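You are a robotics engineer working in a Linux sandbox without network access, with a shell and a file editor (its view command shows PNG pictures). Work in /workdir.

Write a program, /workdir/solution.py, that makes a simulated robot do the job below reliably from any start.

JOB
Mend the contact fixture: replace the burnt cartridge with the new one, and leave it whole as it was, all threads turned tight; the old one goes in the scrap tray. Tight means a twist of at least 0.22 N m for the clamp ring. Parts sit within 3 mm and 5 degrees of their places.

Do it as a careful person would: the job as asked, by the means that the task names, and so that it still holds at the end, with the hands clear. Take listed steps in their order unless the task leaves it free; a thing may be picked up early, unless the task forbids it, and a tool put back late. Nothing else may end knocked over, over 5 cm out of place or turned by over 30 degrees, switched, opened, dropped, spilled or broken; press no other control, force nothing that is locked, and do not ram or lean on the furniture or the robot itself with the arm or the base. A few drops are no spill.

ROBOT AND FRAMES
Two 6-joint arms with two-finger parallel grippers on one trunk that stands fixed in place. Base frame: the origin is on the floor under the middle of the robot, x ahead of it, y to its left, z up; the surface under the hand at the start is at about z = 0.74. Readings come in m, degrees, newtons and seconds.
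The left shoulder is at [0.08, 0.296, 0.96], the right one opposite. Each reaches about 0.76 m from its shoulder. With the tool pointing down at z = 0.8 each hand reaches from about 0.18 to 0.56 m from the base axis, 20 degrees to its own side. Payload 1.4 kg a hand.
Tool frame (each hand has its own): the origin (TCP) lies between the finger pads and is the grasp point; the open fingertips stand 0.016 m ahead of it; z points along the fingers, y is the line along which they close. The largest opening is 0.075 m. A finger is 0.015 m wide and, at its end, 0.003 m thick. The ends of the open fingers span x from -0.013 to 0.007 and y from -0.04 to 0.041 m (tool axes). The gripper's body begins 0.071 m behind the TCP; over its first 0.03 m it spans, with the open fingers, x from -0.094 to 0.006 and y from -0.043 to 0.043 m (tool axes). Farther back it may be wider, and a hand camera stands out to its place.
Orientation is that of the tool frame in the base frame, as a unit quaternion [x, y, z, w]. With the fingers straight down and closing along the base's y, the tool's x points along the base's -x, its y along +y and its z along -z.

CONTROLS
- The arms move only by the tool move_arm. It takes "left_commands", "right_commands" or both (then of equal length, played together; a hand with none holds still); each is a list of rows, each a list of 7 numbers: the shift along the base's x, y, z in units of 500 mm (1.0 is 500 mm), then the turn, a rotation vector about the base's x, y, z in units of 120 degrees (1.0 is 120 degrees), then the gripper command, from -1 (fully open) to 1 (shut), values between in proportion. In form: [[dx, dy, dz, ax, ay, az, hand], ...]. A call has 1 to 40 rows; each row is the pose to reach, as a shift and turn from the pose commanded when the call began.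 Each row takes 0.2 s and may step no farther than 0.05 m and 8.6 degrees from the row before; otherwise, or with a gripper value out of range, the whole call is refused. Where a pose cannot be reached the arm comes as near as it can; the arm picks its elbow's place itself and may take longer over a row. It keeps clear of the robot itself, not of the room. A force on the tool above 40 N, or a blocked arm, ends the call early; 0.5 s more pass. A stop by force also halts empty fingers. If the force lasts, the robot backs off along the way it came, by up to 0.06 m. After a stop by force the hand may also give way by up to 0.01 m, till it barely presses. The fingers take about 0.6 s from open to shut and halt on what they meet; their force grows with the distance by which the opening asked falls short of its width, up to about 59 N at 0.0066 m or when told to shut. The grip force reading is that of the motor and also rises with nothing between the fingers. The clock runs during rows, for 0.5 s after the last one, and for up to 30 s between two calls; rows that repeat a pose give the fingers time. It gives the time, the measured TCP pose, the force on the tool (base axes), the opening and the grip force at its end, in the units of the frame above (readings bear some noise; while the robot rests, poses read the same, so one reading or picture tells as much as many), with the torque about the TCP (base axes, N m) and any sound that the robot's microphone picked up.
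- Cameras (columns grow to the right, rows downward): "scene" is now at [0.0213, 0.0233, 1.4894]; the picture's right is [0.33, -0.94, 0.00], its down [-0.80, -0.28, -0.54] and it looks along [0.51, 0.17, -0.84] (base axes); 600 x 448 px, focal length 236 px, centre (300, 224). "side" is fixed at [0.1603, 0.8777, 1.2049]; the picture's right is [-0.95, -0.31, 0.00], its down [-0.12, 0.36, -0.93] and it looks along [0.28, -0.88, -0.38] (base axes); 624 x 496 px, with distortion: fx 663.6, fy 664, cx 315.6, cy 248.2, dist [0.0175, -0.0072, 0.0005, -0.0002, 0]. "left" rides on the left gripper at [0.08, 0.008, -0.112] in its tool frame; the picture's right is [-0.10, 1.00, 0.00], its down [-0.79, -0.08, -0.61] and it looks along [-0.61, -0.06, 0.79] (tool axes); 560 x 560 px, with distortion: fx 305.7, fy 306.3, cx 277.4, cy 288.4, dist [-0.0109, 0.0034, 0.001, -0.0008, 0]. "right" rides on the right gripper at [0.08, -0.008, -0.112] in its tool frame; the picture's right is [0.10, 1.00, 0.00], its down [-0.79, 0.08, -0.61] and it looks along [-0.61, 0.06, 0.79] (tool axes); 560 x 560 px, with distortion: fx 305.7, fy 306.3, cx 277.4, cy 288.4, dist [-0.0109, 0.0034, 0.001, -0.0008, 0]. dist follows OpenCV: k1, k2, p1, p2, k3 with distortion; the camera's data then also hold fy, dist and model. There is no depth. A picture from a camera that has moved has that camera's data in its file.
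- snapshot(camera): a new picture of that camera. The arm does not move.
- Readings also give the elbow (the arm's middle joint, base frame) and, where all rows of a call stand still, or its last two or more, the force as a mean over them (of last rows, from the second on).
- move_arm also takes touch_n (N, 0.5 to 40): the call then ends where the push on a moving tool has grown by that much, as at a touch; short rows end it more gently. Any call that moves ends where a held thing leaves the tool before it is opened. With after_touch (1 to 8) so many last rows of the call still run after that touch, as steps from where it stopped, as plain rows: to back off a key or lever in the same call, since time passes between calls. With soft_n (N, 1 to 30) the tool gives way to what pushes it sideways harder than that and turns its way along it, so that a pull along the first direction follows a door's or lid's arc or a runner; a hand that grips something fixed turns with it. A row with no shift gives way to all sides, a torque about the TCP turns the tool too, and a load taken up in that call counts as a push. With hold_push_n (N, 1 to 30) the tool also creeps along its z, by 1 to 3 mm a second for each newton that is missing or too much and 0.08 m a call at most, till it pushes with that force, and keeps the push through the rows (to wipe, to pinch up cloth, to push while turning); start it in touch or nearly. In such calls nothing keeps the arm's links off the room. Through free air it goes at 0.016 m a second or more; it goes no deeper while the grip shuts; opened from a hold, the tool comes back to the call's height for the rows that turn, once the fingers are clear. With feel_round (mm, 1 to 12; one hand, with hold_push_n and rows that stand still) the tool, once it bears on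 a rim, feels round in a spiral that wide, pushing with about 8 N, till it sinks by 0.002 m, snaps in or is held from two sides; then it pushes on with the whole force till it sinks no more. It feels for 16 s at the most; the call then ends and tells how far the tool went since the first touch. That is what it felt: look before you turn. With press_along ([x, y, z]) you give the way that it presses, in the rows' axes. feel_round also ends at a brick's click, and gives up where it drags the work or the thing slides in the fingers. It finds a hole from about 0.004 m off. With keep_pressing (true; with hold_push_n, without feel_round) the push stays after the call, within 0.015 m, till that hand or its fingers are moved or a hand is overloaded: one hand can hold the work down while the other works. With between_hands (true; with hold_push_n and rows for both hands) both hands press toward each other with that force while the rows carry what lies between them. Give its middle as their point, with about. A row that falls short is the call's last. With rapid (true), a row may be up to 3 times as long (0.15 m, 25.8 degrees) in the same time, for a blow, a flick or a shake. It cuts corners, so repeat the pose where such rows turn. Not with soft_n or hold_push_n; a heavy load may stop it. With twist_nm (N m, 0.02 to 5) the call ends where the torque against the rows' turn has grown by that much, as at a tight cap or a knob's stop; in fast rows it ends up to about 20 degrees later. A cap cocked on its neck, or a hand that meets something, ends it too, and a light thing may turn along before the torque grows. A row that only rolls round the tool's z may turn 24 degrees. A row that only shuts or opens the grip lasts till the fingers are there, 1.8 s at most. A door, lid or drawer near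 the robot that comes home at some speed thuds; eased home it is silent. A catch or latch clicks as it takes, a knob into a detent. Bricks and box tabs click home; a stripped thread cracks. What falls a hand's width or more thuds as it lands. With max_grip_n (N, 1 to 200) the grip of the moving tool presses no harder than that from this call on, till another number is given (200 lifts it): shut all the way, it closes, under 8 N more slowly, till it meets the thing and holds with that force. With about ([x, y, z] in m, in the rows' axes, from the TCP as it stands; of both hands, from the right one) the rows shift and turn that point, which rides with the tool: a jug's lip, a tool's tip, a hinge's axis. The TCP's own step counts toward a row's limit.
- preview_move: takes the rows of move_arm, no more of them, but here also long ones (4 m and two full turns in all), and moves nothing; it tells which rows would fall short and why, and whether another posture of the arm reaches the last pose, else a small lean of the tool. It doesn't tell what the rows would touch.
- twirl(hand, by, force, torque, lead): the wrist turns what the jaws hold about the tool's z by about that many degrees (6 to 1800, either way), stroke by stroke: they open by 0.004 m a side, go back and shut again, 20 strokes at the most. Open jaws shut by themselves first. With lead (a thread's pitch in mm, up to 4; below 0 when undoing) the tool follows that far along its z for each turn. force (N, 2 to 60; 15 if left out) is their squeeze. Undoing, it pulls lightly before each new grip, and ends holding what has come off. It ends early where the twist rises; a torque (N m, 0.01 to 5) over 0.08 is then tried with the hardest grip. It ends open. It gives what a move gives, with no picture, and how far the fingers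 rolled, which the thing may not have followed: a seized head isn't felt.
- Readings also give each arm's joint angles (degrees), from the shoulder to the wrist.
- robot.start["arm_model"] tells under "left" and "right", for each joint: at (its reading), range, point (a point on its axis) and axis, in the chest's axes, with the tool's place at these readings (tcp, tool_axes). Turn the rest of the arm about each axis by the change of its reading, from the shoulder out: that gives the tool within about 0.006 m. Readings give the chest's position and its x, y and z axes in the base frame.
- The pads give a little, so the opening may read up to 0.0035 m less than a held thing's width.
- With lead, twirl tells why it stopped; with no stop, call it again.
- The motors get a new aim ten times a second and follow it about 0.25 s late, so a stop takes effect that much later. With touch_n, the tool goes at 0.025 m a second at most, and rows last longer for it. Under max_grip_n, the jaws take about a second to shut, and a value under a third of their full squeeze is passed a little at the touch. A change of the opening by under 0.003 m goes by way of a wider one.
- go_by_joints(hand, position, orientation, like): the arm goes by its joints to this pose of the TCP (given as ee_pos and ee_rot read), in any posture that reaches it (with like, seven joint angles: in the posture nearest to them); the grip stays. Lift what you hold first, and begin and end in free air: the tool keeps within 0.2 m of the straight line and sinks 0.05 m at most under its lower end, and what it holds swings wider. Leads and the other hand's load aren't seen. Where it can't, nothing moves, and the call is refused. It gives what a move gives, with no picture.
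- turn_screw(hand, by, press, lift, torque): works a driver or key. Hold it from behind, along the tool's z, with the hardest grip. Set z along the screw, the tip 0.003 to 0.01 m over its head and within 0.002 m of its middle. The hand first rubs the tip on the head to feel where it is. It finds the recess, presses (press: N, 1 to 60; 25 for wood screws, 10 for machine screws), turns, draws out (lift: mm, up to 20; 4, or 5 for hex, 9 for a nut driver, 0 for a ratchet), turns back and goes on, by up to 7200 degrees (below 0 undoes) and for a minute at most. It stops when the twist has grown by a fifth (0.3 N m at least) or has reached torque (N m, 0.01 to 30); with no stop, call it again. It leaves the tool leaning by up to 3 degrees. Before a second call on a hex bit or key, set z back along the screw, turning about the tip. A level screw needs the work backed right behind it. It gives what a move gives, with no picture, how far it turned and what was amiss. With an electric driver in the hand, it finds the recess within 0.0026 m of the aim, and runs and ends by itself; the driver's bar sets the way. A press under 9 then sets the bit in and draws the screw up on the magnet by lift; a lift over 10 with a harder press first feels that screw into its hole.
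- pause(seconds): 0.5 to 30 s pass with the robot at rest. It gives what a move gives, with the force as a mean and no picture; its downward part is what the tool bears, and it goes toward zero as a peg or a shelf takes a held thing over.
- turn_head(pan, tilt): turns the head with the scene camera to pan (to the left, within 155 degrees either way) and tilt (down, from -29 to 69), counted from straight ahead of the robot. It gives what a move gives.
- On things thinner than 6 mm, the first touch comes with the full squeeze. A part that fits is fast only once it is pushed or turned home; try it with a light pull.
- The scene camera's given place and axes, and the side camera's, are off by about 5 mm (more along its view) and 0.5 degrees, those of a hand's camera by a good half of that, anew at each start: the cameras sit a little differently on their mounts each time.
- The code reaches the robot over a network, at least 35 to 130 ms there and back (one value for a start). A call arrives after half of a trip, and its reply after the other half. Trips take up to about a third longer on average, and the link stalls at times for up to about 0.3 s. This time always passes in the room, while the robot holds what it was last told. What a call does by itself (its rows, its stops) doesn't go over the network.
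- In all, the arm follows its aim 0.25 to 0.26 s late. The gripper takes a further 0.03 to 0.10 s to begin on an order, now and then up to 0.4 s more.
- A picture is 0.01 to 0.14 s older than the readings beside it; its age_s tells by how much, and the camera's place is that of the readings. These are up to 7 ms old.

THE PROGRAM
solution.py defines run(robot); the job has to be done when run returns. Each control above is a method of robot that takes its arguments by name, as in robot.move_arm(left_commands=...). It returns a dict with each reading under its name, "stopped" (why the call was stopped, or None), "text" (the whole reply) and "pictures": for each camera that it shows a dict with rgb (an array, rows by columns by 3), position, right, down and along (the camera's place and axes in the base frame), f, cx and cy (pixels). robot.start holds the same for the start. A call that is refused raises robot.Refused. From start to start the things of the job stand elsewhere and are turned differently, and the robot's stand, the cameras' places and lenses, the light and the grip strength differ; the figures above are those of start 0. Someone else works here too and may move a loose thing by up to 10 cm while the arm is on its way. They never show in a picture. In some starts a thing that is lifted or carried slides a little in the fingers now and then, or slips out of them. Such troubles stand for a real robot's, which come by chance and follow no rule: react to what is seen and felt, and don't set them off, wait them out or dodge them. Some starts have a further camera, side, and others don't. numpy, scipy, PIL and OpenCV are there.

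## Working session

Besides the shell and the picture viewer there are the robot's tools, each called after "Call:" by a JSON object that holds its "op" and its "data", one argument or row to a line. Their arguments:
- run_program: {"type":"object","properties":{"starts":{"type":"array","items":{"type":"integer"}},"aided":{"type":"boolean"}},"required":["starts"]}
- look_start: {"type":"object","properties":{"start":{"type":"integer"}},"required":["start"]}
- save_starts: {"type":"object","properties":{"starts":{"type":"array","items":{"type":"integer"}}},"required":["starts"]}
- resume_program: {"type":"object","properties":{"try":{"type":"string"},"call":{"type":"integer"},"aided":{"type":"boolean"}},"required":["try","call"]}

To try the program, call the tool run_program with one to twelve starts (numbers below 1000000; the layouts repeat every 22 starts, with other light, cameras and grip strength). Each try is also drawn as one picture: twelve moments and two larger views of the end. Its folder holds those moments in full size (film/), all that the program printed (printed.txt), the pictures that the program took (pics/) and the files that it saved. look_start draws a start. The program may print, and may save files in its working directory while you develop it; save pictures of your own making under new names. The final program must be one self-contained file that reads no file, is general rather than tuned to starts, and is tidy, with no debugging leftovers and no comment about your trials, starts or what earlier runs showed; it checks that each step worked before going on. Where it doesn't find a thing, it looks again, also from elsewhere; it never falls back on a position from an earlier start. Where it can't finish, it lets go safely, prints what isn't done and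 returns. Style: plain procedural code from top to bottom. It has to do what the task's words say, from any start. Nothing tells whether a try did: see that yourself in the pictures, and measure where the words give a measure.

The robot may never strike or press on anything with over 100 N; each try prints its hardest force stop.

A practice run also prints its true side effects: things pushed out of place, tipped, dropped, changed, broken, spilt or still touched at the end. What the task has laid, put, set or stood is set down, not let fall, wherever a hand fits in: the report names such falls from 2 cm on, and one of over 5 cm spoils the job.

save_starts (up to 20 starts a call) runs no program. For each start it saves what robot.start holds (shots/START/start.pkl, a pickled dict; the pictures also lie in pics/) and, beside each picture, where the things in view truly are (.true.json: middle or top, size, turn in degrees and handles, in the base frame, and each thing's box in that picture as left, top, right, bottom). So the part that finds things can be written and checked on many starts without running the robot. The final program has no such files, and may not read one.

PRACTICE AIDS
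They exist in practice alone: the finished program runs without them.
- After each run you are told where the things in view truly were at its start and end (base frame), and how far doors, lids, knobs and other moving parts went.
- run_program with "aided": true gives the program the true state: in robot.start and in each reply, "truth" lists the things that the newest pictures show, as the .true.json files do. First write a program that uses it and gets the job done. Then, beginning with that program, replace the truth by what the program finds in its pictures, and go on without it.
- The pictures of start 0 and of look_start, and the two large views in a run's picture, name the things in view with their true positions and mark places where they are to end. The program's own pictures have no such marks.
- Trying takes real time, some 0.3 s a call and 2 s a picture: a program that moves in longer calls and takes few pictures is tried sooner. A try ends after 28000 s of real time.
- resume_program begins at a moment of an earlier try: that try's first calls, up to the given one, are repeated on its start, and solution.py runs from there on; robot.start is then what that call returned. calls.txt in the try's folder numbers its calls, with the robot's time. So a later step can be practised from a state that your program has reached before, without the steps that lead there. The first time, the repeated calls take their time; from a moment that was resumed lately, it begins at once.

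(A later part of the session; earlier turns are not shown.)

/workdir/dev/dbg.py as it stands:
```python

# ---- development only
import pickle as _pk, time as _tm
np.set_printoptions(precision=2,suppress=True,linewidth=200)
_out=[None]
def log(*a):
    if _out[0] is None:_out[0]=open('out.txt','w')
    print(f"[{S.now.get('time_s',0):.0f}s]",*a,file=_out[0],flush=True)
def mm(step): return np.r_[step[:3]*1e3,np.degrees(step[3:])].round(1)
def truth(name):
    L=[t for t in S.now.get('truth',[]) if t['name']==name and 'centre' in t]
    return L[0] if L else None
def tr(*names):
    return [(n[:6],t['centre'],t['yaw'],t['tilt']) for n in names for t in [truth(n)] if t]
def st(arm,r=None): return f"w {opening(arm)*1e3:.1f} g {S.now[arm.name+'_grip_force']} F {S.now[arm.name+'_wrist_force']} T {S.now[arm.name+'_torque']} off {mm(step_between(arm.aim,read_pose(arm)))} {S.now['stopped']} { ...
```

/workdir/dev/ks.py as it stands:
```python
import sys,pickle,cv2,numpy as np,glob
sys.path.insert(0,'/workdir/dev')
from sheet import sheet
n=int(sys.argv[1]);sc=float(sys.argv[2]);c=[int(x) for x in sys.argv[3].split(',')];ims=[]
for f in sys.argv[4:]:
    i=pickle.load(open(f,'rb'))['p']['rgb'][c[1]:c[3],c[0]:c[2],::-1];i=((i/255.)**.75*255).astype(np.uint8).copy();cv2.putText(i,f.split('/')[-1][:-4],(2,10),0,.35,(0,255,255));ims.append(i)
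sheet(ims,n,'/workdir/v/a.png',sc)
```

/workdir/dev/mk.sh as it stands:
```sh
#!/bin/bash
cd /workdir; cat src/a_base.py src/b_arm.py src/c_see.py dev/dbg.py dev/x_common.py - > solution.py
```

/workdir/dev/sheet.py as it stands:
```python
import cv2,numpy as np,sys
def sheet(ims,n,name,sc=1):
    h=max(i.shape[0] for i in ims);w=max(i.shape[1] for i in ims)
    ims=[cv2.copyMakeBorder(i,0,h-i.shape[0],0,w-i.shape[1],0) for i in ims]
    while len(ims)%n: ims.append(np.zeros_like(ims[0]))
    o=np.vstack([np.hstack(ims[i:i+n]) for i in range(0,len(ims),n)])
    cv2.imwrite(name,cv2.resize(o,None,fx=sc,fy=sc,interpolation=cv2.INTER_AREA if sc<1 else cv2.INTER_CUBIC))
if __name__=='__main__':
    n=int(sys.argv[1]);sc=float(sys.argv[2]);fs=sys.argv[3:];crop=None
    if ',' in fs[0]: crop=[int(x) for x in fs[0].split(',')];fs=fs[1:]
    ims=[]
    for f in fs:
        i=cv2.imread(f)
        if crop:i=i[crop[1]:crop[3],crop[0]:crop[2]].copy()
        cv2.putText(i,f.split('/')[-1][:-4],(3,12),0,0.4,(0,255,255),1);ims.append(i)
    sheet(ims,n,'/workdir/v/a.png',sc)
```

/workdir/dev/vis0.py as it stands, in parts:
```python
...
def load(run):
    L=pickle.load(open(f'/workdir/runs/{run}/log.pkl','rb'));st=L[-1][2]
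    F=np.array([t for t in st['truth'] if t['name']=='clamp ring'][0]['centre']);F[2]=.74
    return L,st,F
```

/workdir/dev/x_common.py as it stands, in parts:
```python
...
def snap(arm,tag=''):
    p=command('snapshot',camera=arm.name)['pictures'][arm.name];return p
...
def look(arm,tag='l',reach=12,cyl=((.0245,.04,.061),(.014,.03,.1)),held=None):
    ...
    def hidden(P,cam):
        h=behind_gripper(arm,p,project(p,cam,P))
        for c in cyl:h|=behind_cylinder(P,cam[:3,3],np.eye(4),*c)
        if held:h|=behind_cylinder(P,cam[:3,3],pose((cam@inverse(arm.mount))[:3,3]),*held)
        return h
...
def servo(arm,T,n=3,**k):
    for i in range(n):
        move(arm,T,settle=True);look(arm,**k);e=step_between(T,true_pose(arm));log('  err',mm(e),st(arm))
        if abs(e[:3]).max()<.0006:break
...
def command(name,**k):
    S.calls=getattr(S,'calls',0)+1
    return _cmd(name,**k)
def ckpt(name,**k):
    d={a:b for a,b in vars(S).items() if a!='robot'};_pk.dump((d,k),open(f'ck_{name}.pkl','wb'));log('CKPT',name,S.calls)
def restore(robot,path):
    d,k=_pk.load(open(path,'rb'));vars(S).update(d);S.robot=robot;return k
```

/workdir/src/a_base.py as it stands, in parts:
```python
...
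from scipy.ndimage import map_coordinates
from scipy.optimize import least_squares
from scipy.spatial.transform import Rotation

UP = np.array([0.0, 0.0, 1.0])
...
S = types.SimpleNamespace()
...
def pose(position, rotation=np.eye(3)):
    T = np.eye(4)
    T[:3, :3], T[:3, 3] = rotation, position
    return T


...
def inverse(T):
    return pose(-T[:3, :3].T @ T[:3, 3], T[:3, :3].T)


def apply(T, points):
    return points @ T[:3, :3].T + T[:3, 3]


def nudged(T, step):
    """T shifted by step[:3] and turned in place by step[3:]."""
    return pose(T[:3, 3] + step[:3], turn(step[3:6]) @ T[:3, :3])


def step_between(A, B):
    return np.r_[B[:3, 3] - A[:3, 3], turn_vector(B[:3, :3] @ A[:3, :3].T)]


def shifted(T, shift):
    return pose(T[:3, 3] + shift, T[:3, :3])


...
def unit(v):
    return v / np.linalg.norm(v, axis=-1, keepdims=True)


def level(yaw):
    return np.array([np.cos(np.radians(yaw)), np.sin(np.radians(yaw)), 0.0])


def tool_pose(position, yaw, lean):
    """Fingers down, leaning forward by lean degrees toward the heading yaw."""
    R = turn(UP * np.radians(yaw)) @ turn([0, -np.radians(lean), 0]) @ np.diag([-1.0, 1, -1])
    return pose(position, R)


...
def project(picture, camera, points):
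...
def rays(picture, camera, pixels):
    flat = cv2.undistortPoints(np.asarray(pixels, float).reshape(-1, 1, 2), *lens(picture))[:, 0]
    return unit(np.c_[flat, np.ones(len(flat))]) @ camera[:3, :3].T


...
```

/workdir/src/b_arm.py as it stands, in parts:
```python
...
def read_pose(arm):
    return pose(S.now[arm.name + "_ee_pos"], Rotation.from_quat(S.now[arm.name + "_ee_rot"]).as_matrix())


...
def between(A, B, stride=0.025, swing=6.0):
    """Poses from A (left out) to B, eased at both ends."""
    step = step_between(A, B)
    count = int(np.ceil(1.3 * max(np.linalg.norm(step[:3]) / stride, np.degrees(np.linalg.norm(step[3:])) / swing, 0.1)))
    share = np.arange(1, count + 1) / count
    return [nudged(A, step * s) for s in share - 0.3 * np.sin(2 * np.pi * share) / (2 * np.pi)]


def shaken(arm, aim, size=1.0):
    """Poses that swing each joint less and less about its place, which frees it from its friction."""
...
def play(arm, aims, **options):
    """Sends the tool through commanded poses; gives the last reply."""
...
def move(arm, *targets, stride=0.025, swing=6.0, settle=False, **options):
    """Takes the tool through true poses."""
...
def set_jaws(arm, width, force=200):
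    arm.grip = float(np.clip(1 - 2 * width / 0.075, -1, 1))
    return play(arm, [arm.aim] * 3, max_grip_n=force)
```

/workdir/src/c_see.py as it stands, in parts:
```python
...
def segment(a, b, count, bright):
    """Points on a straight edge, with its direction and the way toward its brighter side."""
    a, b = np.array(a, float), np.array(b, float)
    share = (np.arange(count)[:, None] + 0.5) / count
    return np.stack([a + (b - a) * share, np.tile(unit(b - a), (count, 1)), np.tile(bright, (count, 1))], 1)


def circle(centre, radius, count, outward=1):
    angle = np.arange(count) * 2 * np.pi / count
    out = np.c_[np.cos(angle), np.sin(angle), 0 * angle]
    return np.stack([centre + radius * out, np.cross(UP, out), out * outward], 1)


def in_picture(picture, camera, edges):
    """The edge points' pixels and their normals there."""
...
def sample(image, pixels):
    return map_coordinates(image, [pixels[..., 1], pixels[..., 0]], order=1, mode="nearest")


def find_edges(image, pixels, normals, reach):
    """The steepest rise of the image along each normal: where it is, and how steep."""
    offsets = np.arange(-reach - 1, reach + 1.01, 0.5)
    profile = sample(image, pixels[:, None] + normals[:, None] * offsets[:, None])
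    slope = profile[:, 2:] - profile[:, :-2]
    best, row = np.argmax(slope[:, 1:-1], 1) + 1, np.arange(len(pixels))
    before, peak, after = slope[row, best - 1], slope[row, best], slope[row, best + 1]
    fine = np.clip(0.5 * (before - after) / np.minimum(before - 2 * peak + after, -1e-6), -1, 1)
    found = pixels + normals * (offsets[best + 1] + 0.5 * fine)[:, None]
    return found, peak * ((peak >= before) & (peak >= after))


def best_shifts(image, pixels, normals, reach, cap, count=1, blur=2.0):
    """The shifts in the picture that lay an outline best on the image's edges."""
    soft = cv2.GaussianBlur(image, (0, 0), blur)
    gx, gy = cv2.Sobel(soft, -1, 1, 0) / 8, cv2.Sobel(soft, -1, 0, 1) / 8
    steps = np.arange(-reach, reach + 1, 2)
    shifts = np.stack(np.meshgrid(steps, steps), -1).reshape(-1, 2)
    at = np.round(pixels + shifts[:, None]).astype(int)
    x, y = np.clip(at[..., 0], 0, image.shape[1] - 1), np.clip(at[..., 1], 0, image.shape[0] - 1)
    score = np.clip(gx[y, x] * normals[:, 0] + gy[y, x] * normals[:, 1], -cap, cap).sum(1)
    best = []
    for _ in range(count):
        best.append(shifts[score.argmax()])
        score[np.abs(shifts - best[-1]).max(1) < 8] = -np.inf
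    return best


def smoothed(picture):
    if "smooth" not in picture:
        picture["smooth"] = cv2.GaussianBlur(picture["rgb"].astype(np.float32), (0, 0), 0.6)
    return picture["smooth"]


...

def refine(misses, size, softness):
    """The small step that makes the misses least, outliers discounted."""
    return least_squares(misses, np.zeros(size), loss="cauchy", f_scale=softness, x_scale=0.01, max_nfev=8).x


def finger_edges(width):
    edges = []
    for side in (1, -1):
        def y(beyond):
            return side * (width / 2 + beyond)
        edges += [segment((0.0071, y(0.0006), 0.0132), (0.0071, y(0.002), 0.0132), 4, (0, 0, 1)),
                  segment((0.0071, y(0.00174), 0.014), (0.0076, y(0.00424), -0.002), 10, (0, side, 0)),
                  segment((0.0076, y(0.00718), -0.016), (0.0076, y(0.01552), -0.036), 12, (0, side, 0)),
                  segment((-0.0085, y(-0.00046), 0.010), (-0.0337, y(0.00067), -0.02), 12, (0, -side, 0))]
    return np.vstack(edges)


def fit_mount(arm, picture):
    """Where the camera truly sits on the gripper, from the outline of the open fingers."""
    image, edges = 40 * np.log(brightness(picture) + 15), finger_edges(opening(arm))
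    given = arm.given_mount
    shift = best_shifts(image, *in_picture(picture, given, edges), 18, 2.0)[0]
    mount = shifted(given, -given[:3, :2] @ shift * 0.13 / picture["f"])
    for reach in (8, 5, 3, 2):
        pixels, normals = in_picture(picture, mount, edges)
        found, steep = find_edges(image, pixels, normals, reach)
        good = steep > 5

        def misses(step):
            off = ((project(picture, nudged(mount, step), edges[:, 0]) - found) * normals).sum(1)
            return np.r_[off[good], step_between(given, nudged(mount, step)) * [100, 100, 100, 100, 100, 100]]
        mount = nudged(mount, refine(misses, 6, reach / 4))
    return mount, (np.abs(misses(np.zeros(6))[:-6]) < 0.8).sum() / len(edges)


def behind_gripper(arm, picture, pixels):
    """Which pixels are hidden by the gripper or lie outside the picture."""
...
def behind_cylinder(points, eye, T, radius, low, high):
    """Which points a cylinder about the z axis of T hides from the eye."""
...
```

View /workdir/v/a.png

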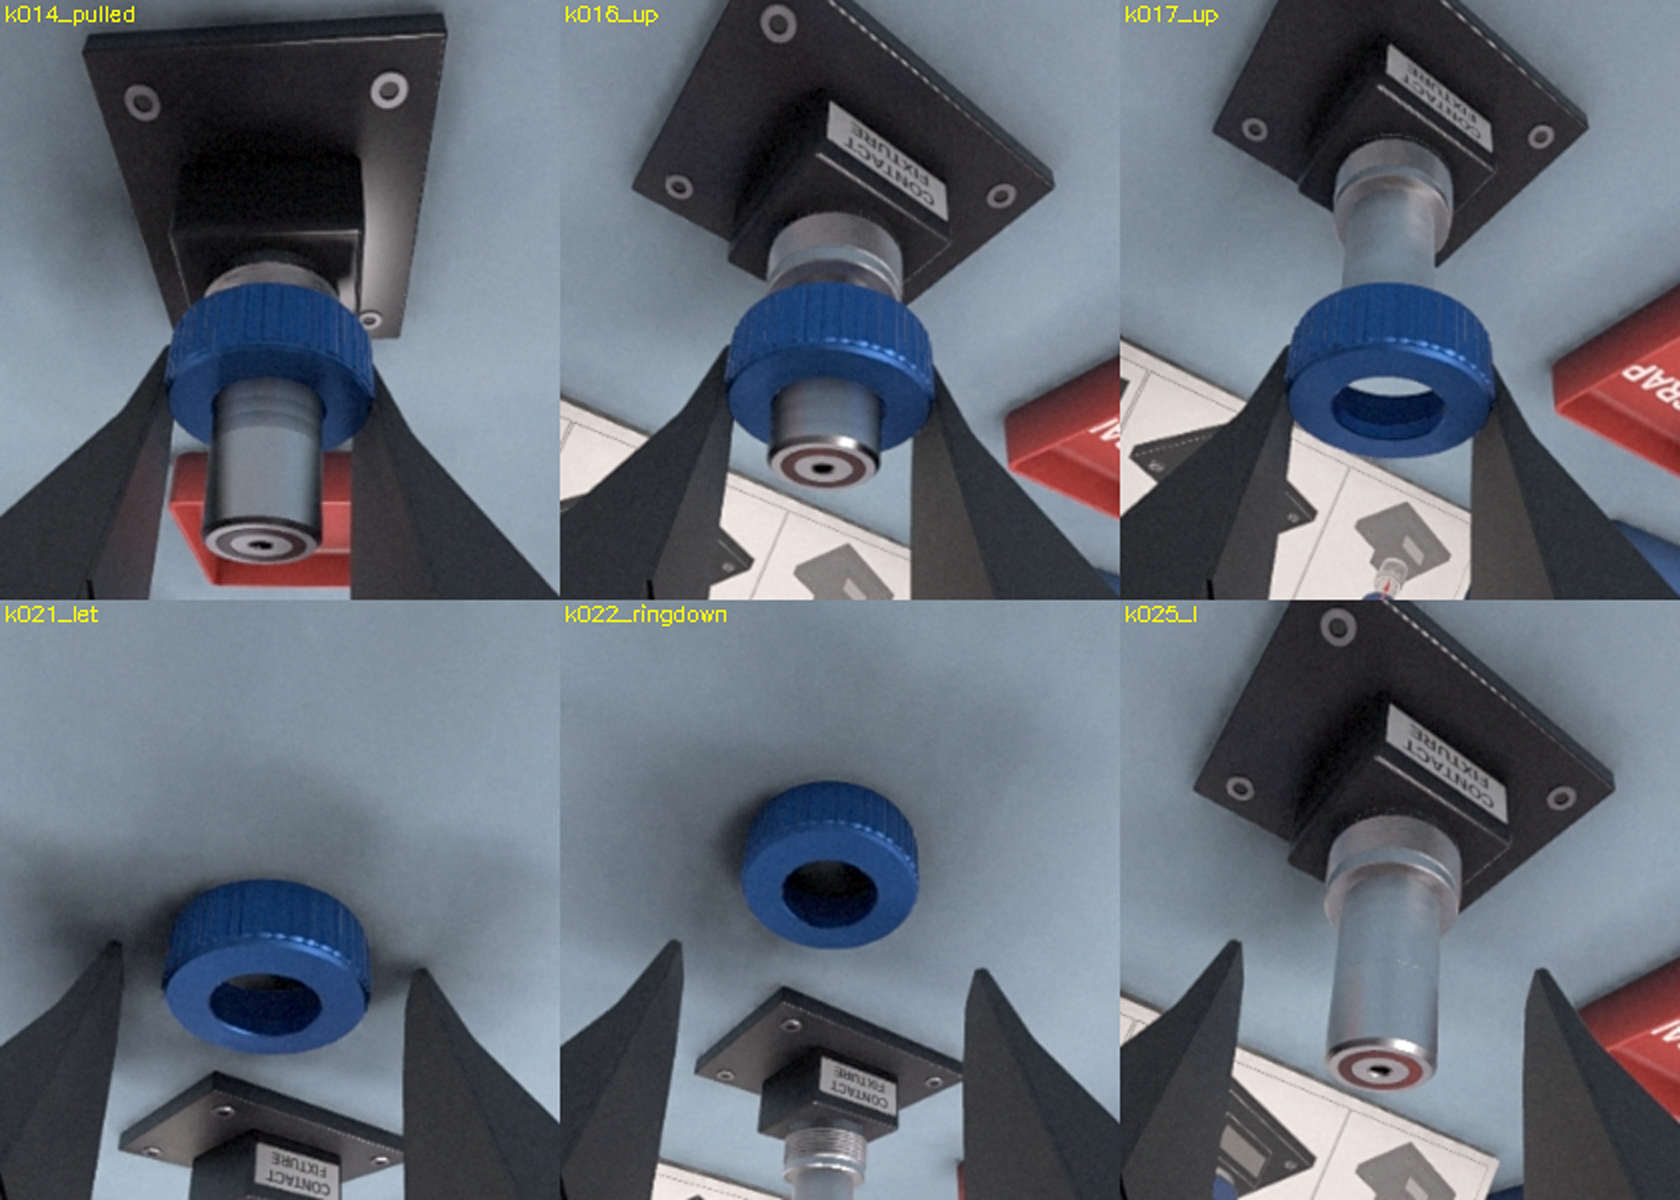

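```bash
cd /workdir
dev/mk.sh <<'E'
def run(robot):
    k=restore(robot,'/workdir/runs/007_start1/ck_barrel.pkl');F,yaw,arm=k['F'],k['yaw'],S.arms[k['h']];other=S.arms['left']
    def P(a,z):return tool_pose(F+UP*z,yaw+a,22)
    B=((.018,.03,.1),)
    move(other,tool_pose(F+[-.1,.2,.18],-40,0));other.mount,sh=fit_mount(other,snap(other));log(sh)
    move(other,tool_pose(F+level(-50)*-.115+UP*.075,-50,40),settle=True);log(st(other));look(other,'o',reach=50,cyl=B)
    set_jaws(arm,0,25);log(st(arm));look(arm,'grip',cyl=B)
    for z in(.105,.125,.14):
        move(arm,P(0,z),stride=.005,settle=z>.12);look(arm,'up',cyl=B,held=(.018,-.04,.015));look(other,'o',cyl=B);log(tr('guide barrel','burnt cartridge'),st(arm))
    log(truth('burnt cartridge'),truth('guide barrel'))
    G=F+[-.03,-.11,0]
    move(arm,tool_pose(G+UP*.14,yaw,22));move(arm,tool_pose(G+UP*.05,yaw,22),settle=True);look(arm,'low')
    move(arm,tool_pose(G+UP*.028,yaw,22),stride=.003,touch_n=4);log(st(arm));set_jaws(arm,.07);look(arm,'let');log(tr('guide barrel'))
    move(arm,tool_pose(G+UP*.07,yaw,22));look(arm,'bdown');move(arm,tool_pose(G+UP*.13,yaw,22));move(arm,P(0,.13));look(arm,'old',cyl=B)
    c=truth('burnt cartridge');z=c['foot_top_z'][1]-.74-.008
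    servo(arm,P(0,z),cyl=B);look(other,'o',cyl=B)
    ckpt('old',F=F,yaw=yaw,h=arm.name)
    set_jaws(arm,0,25);log(st(arm));look(arm,'grip',cyl=B)
    for dz in(.015,.03,.045):
        move(arm,P(0,z+dz),stride=.005,settle=dz>.02);look(arm,'up',cyl=B);look(other,'o',cyl=B);log(tr('burnt cartridge'),st(arm))
    ckpt('out',F=F,yaw=yaw,h=arm.name)
    move(arm,shifted(P(0,.13),[-.03,-.02,0]));look(arm,'socket',cyl=B)
    for a,l,z,b in((-50,20,.09,.07),(-30,10,.10,.03)):
        move(arm,shifted(P(0,.13),[-.1,-.12,0]))
        move(other,tool_pose(F+level(a)*-b+UP*z,a,l),settle=True);look(other,'osock',reach=30,cyl=B)
E
```

```text
(no output)
```

Call:
{"op": "resume_program", "data": {
  "try": "runs/007_start1",
  "call": 119,
  "aided": true
}}

```text
start 1: the program ran to its end; ended at 329 s after 52 calls; force stops 0; side effects: contact burnt is still touched; picture: runs/008_start1/film.png
truly, at the start (base frame, m): new cartridge middle [0.541, -0.167, 0.76], turned 122.0 degrees; guide barrel middle [0.48, -0.05, 0.814], turned -90.0 degrees; clamp ring middle [0.48, -0.05, 0.79], turned -90.0 degrees; scrap tray top [0.49, 0.15, 0.744], turned -90.0 degrees; scrap tray middle [0.49, 0.15, 0.754], turned -90.0 degrees; spares holder middle [0.49, -0.23, 0.749], turned -90.0 degrees
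truly, at the end (base frame, m): new cartridge middle [0.541, -0.167, 0.76], turned 122.0 degrees; guide barrel middle [0.448, -0.159, 0.764], turned -90.0 degrees; clamp ring middle [0.38, -0.121, 0.749], turned 176.0 degrees; burnt cartridge middle [0.376, -0.172, 0.854], turned -91.0 degrees; scrap tray top [0.49, 0.15, 0.744], turned -90.0 degrees; spares holder middle [0.49, -0.23, 0.749], turned -90.0 degrees; scrap tray middle [0.49, 0.15, 0.754], turned -90.0 degrees; leaflet middle [0.759, -0.022, 0.873], turned -99.0 degrees
```

```bash
cd /workdir; cd $(ls -d runs/* | tail -1); pwd; cat out.txt | cut -c1-330 | grep -v 'look [lo] '; ls k*.pkl | tr '\n' ' '
```

```text
/workdir/runs/008_start1
[255s] 0.8421052631578947
[260s] w 75.0 g 0.0 F [0.0, 1.0, -0.6] T [0.04, -0.01, 0.0] off [-0.5  0.1 -0.8  0.5  0.2 -0.1] None []
[264s] w 23.7 g 22.2 F [-0.2, 0.7, 0.5] T [-0.03, -0.01, -0.02] off [-0.7  0.  -1.4 -0.1 -0.4 -0.1] None []
[264s] look grip 149 0.97 corr [-0.1 -0.1 -0.2  0.  -0.  -0. ]
[266s] look up 151 0.98 corr [-0.2 -0.1 -0.7  0.   0.   0. ]
[266s] [('guide ', [0.478, -0.05, 0.826], -90.0, 1), ('burnt ', [0.479, -0.05, 0.795], -90.0, 4)] w 23.7 g 22.3 F [2.9, 0.6, -1.8] T [0.03, -0.03, 0.05] off [-0.9 -0.1 -8.9 -0.4 -0.  -0.2] None []
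[270s] look up 152 0.99 corr [-0.6  0.5  0.2  0.  -0.1  0. ]
[270s] [('guide ', [0.475, -0.051, 0.849], -90.0, 1), ('burnt ', [0.48, -0.05, 0.794], -90.0, 0)] w 23.7 g 22.5 F [0.2, -0.4, -1.6] T [-0.01, 0.04, -0.01] off [-3.9 -1.6 -6.9 -0.6  0.7 -0.2] None []
[274s] look up 151 0.98 corr [ 0.1 -0.8  0.   0.1 -0.1 -0. ]
[274s] [('guide ', [0.476, -0.053, 0.863], -90.0, 1), ('burnt ', [0.48, -0.05, 0.794], -90.0, 0)] w 23.7 g 22.7 F [0.4, 0.5, -0.6] T [-0.01, -0.04, -0.01] off [-3.3 -2.7 -8.  -0.6  0.7 -0.2] None []
[274s] {'name': 'burnt cartridge', 'centre': [0.48, -0.05, 0.794], 'size': [0.016, 0.016, 0.041], 'yaw': -90.0, 'tilt': 0, 'foot_top_z': [0.774, 0.815]} {'name': 'guide barrel', 'centre': [0.476, -0.053, 0.863], 'size': [0.033, 0.033, 0.048], 'yaw': -90.0, 'tilt': 1, 'foot_top_z': [0.838, 0.887]}
[281s] look low 104 0.95 corr [ 0.3  2.   1.1 -0.2  0.4 -0.1]
[284s] w 23.7 g 22.6 F [0.8, 0.1, 2.0] T [0.0, 0.01, 0.02] off [0. 0. 0. 0. 0. 0.] stopped in row 9 (right hand): the force on the tool changed by as much as was asked; the commanded pose now lies on the row's line, as far along as the tool got []
[285s] look let 84 0.92 corr [ 0.3  1.2 -0.3  0.1 -0.3  0.1]
[285s] [('guide ', [0.448, -0.159, 0.764], -90.0, 0)]
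[287s] look bdown 137 0.95 corr [-0.3 -0.5 -0.4 -0.1  0.   0.1]
[290s] look old 147 0.99 corr [-0.  -2.5  0.4  0.2 -0.2 -0.2]
[294s]   err [ 2.3  1.7  0.   0.3 -0.3  0.6] w 70.2 g 0.0 F [0.0, 0.8, 0.6] T [0.02, -0.02, 0.0] off [ 2.1  1.5  0.5  0.4 -0.5  0.4] None []
[297s]   err [ 2.9  1.7  0.6  0.2 -0.6  0.2] w 70.2 g 0.1 F [0.6, 0.2, 0.0] T [-0.01, 0.03, 0.01] off [ 2.7  1.6  0.7  0.3 -0.7  0.3] None []
[301s]   err [ 1.8  1.2  0.3  0.2 -0.7  0.4] w 70.2 g 0.0 F [-0.7, -0.4, -0.6] T [0.01, -0.02, -0.02] off [ 2.   0.8  0.1  0.2 -0.7  0.3] None []
[301s] CKPT old 152
[304s] w 15.6 g 3.7 F [4.3, 1.9, 0.7] T [0.01, 0.08, -0.02] off [0. 0. 0. 0. 0. 0.] stopped in row 1 (right hand): the held thing left the tool; the commanded pose is now the measured one []
[304s] look grip 148 0.97 corr [-0.5  0.7 -0.2  0.  -0.   0. ]
[306s] look up 149 0.97 corr [ 0.   0.3 -0.2 -0.1 -0.   0.1]
[306s] [('burnt ', [0.48, -0.05, 0.801], -90.0, 1)] w 15.0 g 21.6 F [-1.0, -0.2, -1.4] T [0.0, -0.08, -0.01] off [ 2.5  0.8 -6.7  0.4 -0.3  0.1] None []
[310s] look up 146 0.95 corr [ 0.5 -0.9 -0.   0.1 -0.  -0.2]
[310s] [('burnt ', [0.477, -0.054, 0.819], -91.0, 1)] w 15.0 g 21.6 F [0.1, 0.2, 0.7] T [0.0, 0.01, -0.05] off [-0.2 -2.  -4.1  0.1  0.4 -0.3] None []
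[315s] look up 150 0.97 corr [-0.5 -0.1  0.   0.  -0.1  0.1]
[315s] [('burnt ', [0.475, -0.053, 0.834], -90.0, 2)] w 15.0 g 21.5 F [0.9, 0.8, -0.7] T [0.01, -0.01, 0.0] off [-1.1 -2.1 -3.9 -0.2  0.6 -0.1] None []
[315s] CKPT out 163
[317s] look socket 139 0.9 corr [-0.3  1.3 -0.4 -0.1  0.   0.1]
[324s] look osock 137 0.96 corr [ 0.2 -1.1  0.  -0.2 -0.1 -0. ]
[329s] look osock 149 0.97 corr [-1.2  2.1  0.4 -0.  -0.1  0.2]
k026_o.pkl k027_grip.pkl k028_up.pkl k029_o.pkl k030_up.pkl k031_o.pkl k032_up.pkl k033_o.pkl k034_low.pkl k035_let.pkl k036_bdown.pkl k037_old.pkl k038_l.pkl k039_l.pkl k040_l.pkl k041_o.pkl k042_grip.pkl k043_up.pkl k044_o.pkl k045_up.pkl k046_o.pkl k047_up.pkl k048_o.pkl k049_socket.pkl k050_osock.pkl k051_osock.pkl 
```

```bash
cd /workdir/runs/008_start1; python3 /workdir/dev/ks.py 4 2 165,110,395,350 k030* k031* k036* k040* k045* k046* k049* k051*
```

```text
(no output)
```

View /workdir/v/a.png

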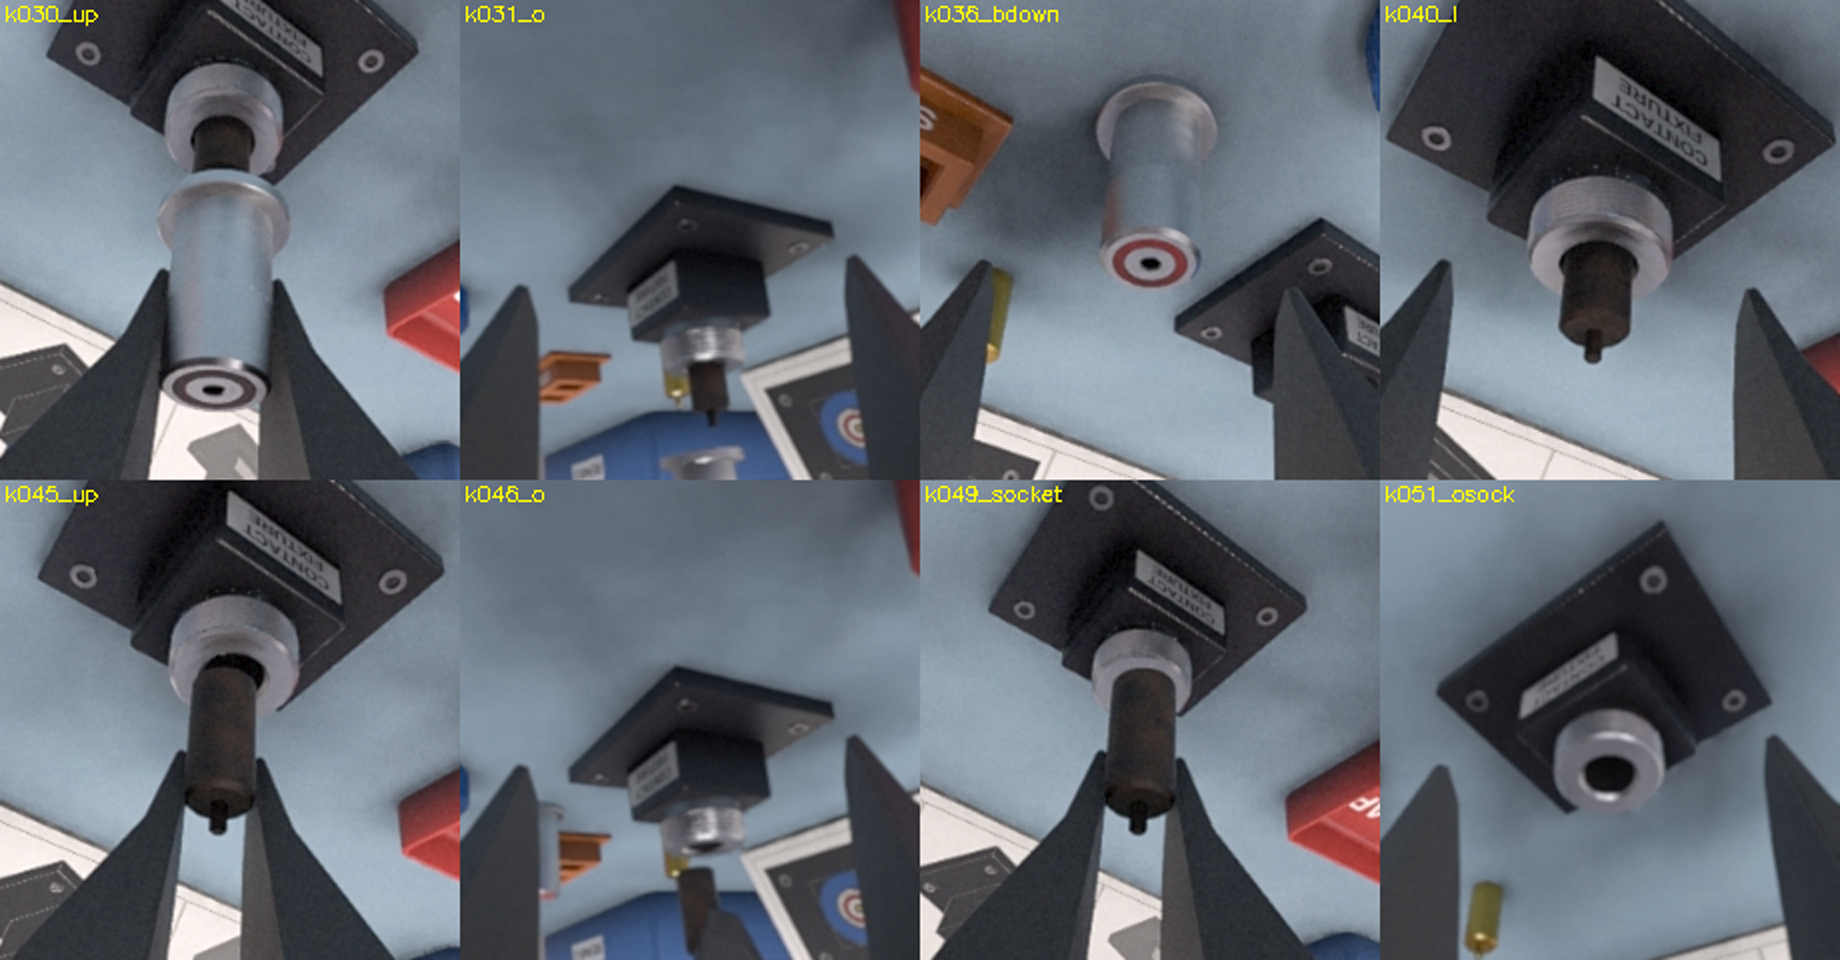

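```bash
cd /workdir
tail -2 runs/008_start1/calls.txt; head -2 runs/008_start1/calls.txt
dev/mk.sh <<'E'
def run(robot):
    k=restore(robot,'/workdir/runs/008_start1/ck_out.pkl');F,yaw,arm=k['F'],k['yaw'],S.arms[k['h']]
    def off():return np.r_[mm(step_between(arm.aim,read_pose(arm)))[[0,1,2,4]],S.now['right_wrist_force'][2]]
    T=tool_pose(F+UP*.15-level(yaw)*.02,yaw,22);move(arm,T);log(off())
    for i in range(3):command('pause',seconds=1);log('pause',off())
    for size in(0,1,2,3):
        for d in(-.03,.03,-.03,.03):
            A=shifted(arm.aim,UP*d);play(arm,between(arm.aim,A,.01)+(shaken(arm,A,size) if size else []));log(size,d,off())
    for d in(-.002,.002):
        o=[]
        for i in range(10):play(arm,[shifted(arm.aim,UP*d)]);o.append(off())
        log(d,'\n',np.array(o).T)
    for d in(-.001,.001):
        o=[]
        for i in range(10):play(arm,[shifted(arm.aim,level(yaw+90)*d)]);o.append(off())
        log(d,'\n',np.array(o).T[:3])
E
```

```text
170 328.7 s move_arm
171 328.9 s snapshot
1 2.4 s move_arm
2 6.7 s move_arm
```

Call:
{"op": "resume_program", "data": {
  "try": "runs/008_start1",
  "call": 163,
  "aided": true
}}

```text
start 1: the program crashed; ended at 358 s after 17 calls; force stops 0; side effects: contact burnt is still touched; picture: runs/009_start1/film.png
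truly, at the start (base frame, m): new cartridge middle [0.541, -0.167, 0.76], turned 122.0 degrees; guide barrel middle [0.48, -0.05, 0.814], turned -90.0 degrees; clamp ring middle [0.48, -0.05, 0.79], turned -90.0 degrees; scrap tray top [0.49, 0.15, 0.744], turned -90.0 degrees; scrap tray middle [0.49, 0.15, 0.754], turned -90.0 degrees; spares holder middle [0.49, -0.23, 0.749], turned -90.0 degrees
truly, at the end (base frame, m): new cartridge middle [0.541, -0.167, 0.76], turned 122.0 degrees; guide barrel middle [0.448, -0.159, 0.764], turned -90.0 degrees; clamp ring middle [0.38, -0.121, 0.749], turned 176.0 degrees; burnt cartridge middle [0.459, -0.062, 0.872], turned -90.0 degrees; scrap tray top [0.49, 0.15, 0.744], turned -90.0 degrees; scrap tray middle [0.49, 0.15, 0.754], turned -90.0 degrees; spares holder middle [0.49, -0.23, 0.749], turned -90.0 degrees; leaflet middle [0.759, -0.022, 0.873], turned -99.0 degrees
Traceback (most recent call last):
  File "solution.py", line 493, in run
    A=shifted(arm.aim,UP*d);play(arm,between(arm.aim,A,.01)+(shaken(arm,A,size) if size else []));log(size,d,off())
                            ~~~~^^^^^^^^^^^^^^^^^^^^^^^^^^^^^^^^^^^^^^^^^^^^^^^^^^^^^^^^^^^^^^^^^
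  File "solution.py", line 226, in play
    reply = command("move_arm", **{arm.name + "_commands": rows}, **options)
  File "solution.py", line 481, in command
    return _cmd(name,**k)
  File "solution.py", line 112, in command
    reply = getattr(S.robot, name)(**arguments)
Refused: row 6 steps farther than a row can; nothing moved
```

```bash
cd /workdir; cd $(ls -d runs/* | tail -1); pwd; cat out.txt | cut -c1-330 
```

```text
/workdir/runs/009_start1
[317s] [ 0.4 -1.7 -4.2  0.4 -1.9]
[319s] pause [ 0.2 -1.5 -4.7  0.4 -0.5]
[320s] pause [ 0.1 -1.5 -4.6  0.4 -0.9]
[322s] pause [ 0.1 -1.5 -4.6  0.4 -0.8]
[324s] 0 -0.03 [-0.3 -1.5  1.1  0.2  0.6]
[325s] 0 0.03 [-1.9 -2.8 -8.4  0.9 -1.2]
[327s] 0 -0.03 [-0.7 -2.1  1.2  0.2  0.7]
[328s] 0 0.03 [-1.9 -2.3 -8.5  1.  -1.3]
[332s] 1 -0.03 [-0.6 -0.8 -0.8  0.5 -1.1]
[335s] 1 0.03 [-1.  -0.5 -3.4  0.5  0.6]
[339s] 1 -0.03 [-1.  -1.7 -2.6  0.6  0.1]
[343s] 1 0.03 [-1.2 -1.5 -2.1  0.6  0.2]
[346s] 2 -0.03 [-1.1 -3.2 -2.2  0.6 -1.4]
[350s] 2 0.03 [-0.9 -1.5 -5.1  0.6  0.6]
[354s] 2 -0.03 [-1.5 -2.4 -3.8  0.6  0.1]
[357s] 2 0.03 [-1.3 -1.1 -4.2  0.5 -0.4]
```

```bash
cd /workdir
cat > src/d_parts.py <<'E'

# ---------------------------------------------------------------- the loose parts

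def blue(rgb):
    return rgb[..., 2] - 1.9 * rgb[..., 0]


def brass(rgb):
    return (rgb[..., 0] + rgb[..., 1]) / 2 - 1.2 * rgb[..., 2]


def red(rgb):
    return rgb[..., 0] - 0.65 * (rgb[..., 1] + rgb[..., 2])


def dark(rgb):
    return -rgb[..., 2]


# A part's frame has its origin in the middle of its foot and z along its axis. Lengths are in mm here:
# solids (radius, from, to) hide things; sides, feet and tops make the outline; marks are circles on the top face.
def new_part(name, colour, solids, sides, feet, tops, marks, **more):
    part = types.SimpleNamespace(name=name, colour=colour, place=None, **more)
    part.solids, part.sides = np.array(solids) / 1000, np.array(sides) / 1000
    part.feet, part.tops, part.marks = np.array(feet) / 1000, np.array(tops) / 1000, np.array(marks) / 1000
    part.height, part.radius = part.solids[:, 2].max(), part.solids[:, 0].max()
    return part


def part_edges(part, T, eye):
    """The part's edge points seen from eye, and for each whether the part's colour tells its two sides apart."""
    local = apply(inverse(T), eye)
    toward, distance = unit(local * [1, 1, 0]), np.hypot(*local[:2])
    edges, coloured = [], []

    def add(points, by_colour):
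        edges.append(points)
        coloured.append(np.full(len(points), by_colour))
    plain = not len(part.marks) or part.colour is not red
    for radius, low, high in part.sides:
        lead = min(radius / distance, 0.99)
        for side in (1, -1):
            out = toward * lead + side * np.cross(UP, toward) * np.sqrt(1 - lead ** 2)
            add(segment(radius * out + UP * low, radius * out + UP * high, max(3, int((high - low) / 0.0016)), -out), plain)
    for circles, sign in ((part.feet, 1), (part.tops, -1)):
        for radius, z in circles:
            ring = circle(UP * z, radius, int(12 + radius * 1800), -1)
            facing = sign * np.sign(local[2] - z) * (ring[:, 0] @ toward / radius - min(radius / distance, 0.99))
            add(ring[facing > 0.12], plain)
    for radius, z in part.marks:
        if local[2] > z + 0.25 * distance:
            add(circle(UP * z, abs(radius), int(12 + abs(radius) * 1800), -np.sign(radius)), not plain)
    edges, coloured = np.vstack(edges), np.concatenate(coloured)
    edges = np.stack([apply(T, edges[:, 0]), edges[:, 1] @ T[:3, :3].T, edges[:, 2] @ T[:3, :3].T], 1)
    seen = np.ones(len(edges), bool)
    for radius, low, high in part.solids:
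        seen &= ~behind_cylinder(edges[:, 0], eye, T, radius - 0.0012, low + 0.0008, high - 0.0008)
    return edges[seen], coloured[seen]


def find_any_edges(rgb, pixels, normals, reach):
    """Like find_edges, for a change of colour of any kind."""
    offsets = np.arange(-reach - 1, reach + 1.01, 0.5)
    at = pixels[:, None] + normals[:, None] * offsets[:, None]
    profile = np.stack([sample(rgb[..., k], at) for k in range(3)], -1)
    return peaks(np.linalg.norm(profile[:, 2:] - profile[:, :-2], axis=2), offsets, pixels, normals)


def fit_part(picture, camera, part, guess, spread, hidden, reach=20):
    """The part's pose from a guess that may be off by spread (three shifts, three turns), and how well it fits."""
    rgb, eye = smoothed(picture), camera[:3, 3]
    image = part.colour(rgb)
    weights = 1.5 / np.array(spread)

    def visible(T):
        edges, coloured = part_edges(part, T, eye)
        seen = ~hidden(edges[:, 0], camera)
        return edges[seen], coloured[seen]
    edges, coloured = visible(guess)
    if coloured.sum() < 10:
        return guess, 0
    pixels, normals = in_picture(picture, camera, edges[coloured])
    middle = apply(guess, UP * part.height / 2)
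    best = guess, 0
    for shift in best_shifts(image, pixels, normals, reach, 6.0, 2, 1.2):
        before, after = rays(picture, camera, [pixels.mean(0), pixels.mean(0) + shift])
        scale = before[2] / after[2] if spread[2] < spread[0] / 2 and after[2] < -0.2 else 1
        fit = shifted(guess, (after * scale - before) * np.linalg.norm(middle - eye))
        for window in (6, 4, 2.5, 1.5, 1.5):
            edges, coloured = visible(fit)
            if coloured.sum() < 10:
                break
            at, across = in_picture(picture, camera, edges)
            found, steep = find_edges(image, at, across, window)
            other, strong = find_any_edges(rgb, at, across, window)
            found[~coloured] = other[~coloured]
            good = np.where(coloured, steep > 5, (strong > 6) & (window < 3))
            local = apply(inverse(fit), edges[:, 0])

            def misses(step):
                moved = nudged(fit, step)
                off = ((project(picture, camera, apply(moved, local)) - found) * across).sum(1)
                return np.r_[off[good], step_between(guess, moved) * weights]
            fit = nudged(fit, refine_softly(misses, window / 4))
        else:
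            close = np.abs(misses(np.zeros(6))[:-6]) < 0.8
            share = (close & coloured[good]).sum() / max(coloured.sum(), 25)
            if share > best[1]:
                best = fit, share
                S.fitted = edges, good, found, across
        if best[1] > 0.8:
            break
    return best

E
python3 - <<'E'
s=open('/workdir/src/c_see.py').read()
a=s.index('def find_edges');b=s.index('def best_shifts')
s=s[:a]+'''def peaks(slope, offsets, pixels, normals):
    """Where along each normal the slope is steepest, and how steep; 0 where it has no peak."""
    best, row = np.argmax(slope[:, 1:-1], 1) + 1, np.arange(len(pixels))
    before, peak, after = slope[row, best - 1], slope[row, best], slope[row, best + 1]
    fine = np.clip(0.5 * (before - after) / np.minimum(before - 2 * peak + after, -1e-6), -1, 1)
    return pixels + normals * (offsets[best + 1] + 0.5 * fine)[:, None], peak * ((peak >= before) & (peak >= after))


def find_edges(image, pixels, normals, reach):
    """The steepest rise of the image along each normal."""
    offsets = np.arange(-reach - 1, reach + 1.01, 0.5)
    profile = sample(image, pixels[:, None] + normals[:, None] * offsets[:, None])
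    return peaks(profile[:, 2:] - profile[:, :-2], offsets, pixels, normals)


'''+s[b:]
a=s.index('def refine');b=s.index('def finger_edges')
s=s[:a]+'''def refine(misses, softness):
    """The step that makes the misses least. Outliers are discounted, but not the last six, which hold the guess."""
    step = np.zeros(6)
    base = misses(step)
    slopes = np.array([(misses(1e-5 * e) - base) / 1e-5 for e in np.eye(6)]).T
    for turn_number in range(8):
        weights = 1 / np.sqrt(1 + ((base + slopes @ step) / (softness * (3 if turn_number < 2 else 1))) ** 2)
        weights[-6:] = 1
        step = np.linalg.lstsq(slopes * weights[:, None], -base * weights, rcond=None)[0]
    return step


'''+s[b:]
s=s.replace('refine(misses, 6, ','refine(misses, ')
s=s.replace('''            fit = nudged(fit, refine(misses, window / 5))
        count = (np.abs(misses(np.zeros(6))[:-6]) < 0.7).sum()''','''            step = refine(misses, window / 5)
            count = (np.abs(misses(step)[:-6]) < 0.7).sum()
            fit = nudged(fit, step)''')
s=s.replace('''        mount = nudged(mount, refine(misses, reach / 4))
    return mount, (np.abs(misses(np.zeros(6))[:-6]) < 0.8).sum() / len(edges)''','''        step = refine(misses, reach / 4)
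        share = (np.abs(misses(step)[:-6]) < 0.8).sum() / len(edges)
        mount = nudged(mount, step)
    return mount, share''')
open('/workdir/src/c_see.py','w').write(s)
s=open('/workdir/src/d_parts.py').read()
s=s.replace('''            fit = nudged(fit, refine_softly(misses, window / 4))
        else:
            close = np.abs(misses(np.zeros(6))[:-6]) < 0.8
''','''            step = refine(misses, window / 4)
            close = np.abs(misses(step)[:-6]) < 0.8
            fit = nudged(fit, step)
        else:
''')
open('/workdir/src/d_parts.py','w').write(s)
s=open('/workdir/src/a_base.py').read().replace('from scipy.optimize import least_squares\n','');open('/workdir/src/a_base.py','w').write(s)
E
cat > dev/off.py <<'E'
import glob,pickle,sys
sys.path.insert(0,'/workdir/dev')
from sheet import sheet
for f in sorted(glob.glob('/workdir/src/*.py')):exec(compile(open(f).read(),f,'exec'))
np.set_printoptions(precision=2,suppress=True,linewidth=200)
def mm(step): return np.r_[step[:3]*1e3,np.degrees(step[3:])].round(1)
def loadk(f):
    k=pickle.load(open(glob.glob('/workdir/runs/'+f+'*.pkl')[0] if not f.endswith('.pkl') else f,'rb'));S.now=k['now'];arm=types.SimpleNamespace(name=k['h'],mount=k['mount'])
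    k['arm']=arm;k['cam']=k['T']@k['mount'];k['hid']=lambda P,c:behind_gripper(arm,k['p'],project(k['p'],c,P));return k
def tru(k,n):
    L=[t for t in k['now'].get('truth',[]) if t['name']==n and 'centre' in t];return L[0] if L else None
def overlay(p,cam,part,T,half=60,sc=4,pts=None):
    e,c=part_edges(part,T,cam[:3,3]);u=project(p,cam,e[:,0]);m=np.clip(project(p,cam,apply(T,UP*part.height/2)).astype(int)-half,0,560-2*half)
    im=cv2.resize(((p['rgb'][m[1]:m[1]+2*half,m[0]:m[0]+2*half,::-1]/255.)**.7*255).astype(np.uint8),None,fx=sc,fy=sc,interpolation=cv2.INTER_CUBIC)
    for x,cc in zip(u,c):cv2.circle(im,tuple(np.round((x-m+.5)*sc-.5).astype(int)),1,(0,255,0) if cc else (255,0,255),-1)
    return im
E
cat > dev/dims.py <<'E'
exec(open('/workdir/dev/off.py').read())
ring=new_part('clamp ring',blue,[(22.3,0,17)],[(22.3,1.5,15.5)],[(22,0.3)],[(21.8,16.7)],[(12.8,17)])
barrel=new_part('guide barrel',red,[(16.5,0,3),(12,3,48)],[(12,8,45)],[(16.5,0)],[(11.5,47.5)],[(8.95,48),(-5.82,48)])
new=new_part('new cartridge',brass,[(8,0,35),(2,35,41)],[(8,2,33)],[(7.8,.2)],[(7.5,34.5)],[])
old=new_part('burnt cartridge',dark,[(8,0,35),(2,35,41)],[(8,2,33)],[(7.8,.2)],[(7.5,34.5)],[])
ims=[]
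for f,part in(('007_start1/k017',ring),('007_start1/k022',ring),('008_start1/k030',barrel),('008_start1/k036',barrel),('008_start1/k045',old),('008_start1/k051',new),('007_start1/k025',new),('007_start1/k025',barrel)):
    k=loadk(f);t=tru(k,part.name);G=pose(np.array(t['centre'])-UP*part.height/2)
    T,sh=fit_part(k['p'],k['cam'],part,G,[.01]*3+[.1]*3,k['hid']);print(f,part.name,mm(step_between(G,T)),round(sh,2),t['tilt'])
    ims.append(overlay(k['p'],k['cam'],part,T,*((30,8) if part is new else (60,4))))
sheet(ims,4,'/workdir/v/a.png')
E
python3 dev/dims.py
```

```text
007_start1/k017 clamp ring [-1.2 -0.8  0.8 -0.3  0.5 -0. ] 0.95 1
007_start1/k022 clamp ring [-2.  -1.1  1.6 -0.7  1.  -0. ] 0.79 0
008_start1/k030 guide barrel [-0.1 -0.5  0.2 -0.5  0.4  0. ] 0.93 1
008_start1/k036 guide barrel [ 3.5  1.5 -1.5  1.1 -1.6  0. ] 0.98 0
008_start1/k045 burnt cartridge [ 1.7  0.2 -1.8  0.1 -0.2 -0. ] 0.71 1
008_start1/k051 new cartridge [ 6.6 -6.7 -4.7 -1.1 -2.2 -0. ] 0.96 0
007_start1/k025 new cartridge [ 5.2 -1.1 -4.  -0.4 -0.9  0. ] 1.0 0
007_start1/k025 guide barrel [ 0.   0.3  0.4 -0.1  0.4  0. ] 0.98 0
```

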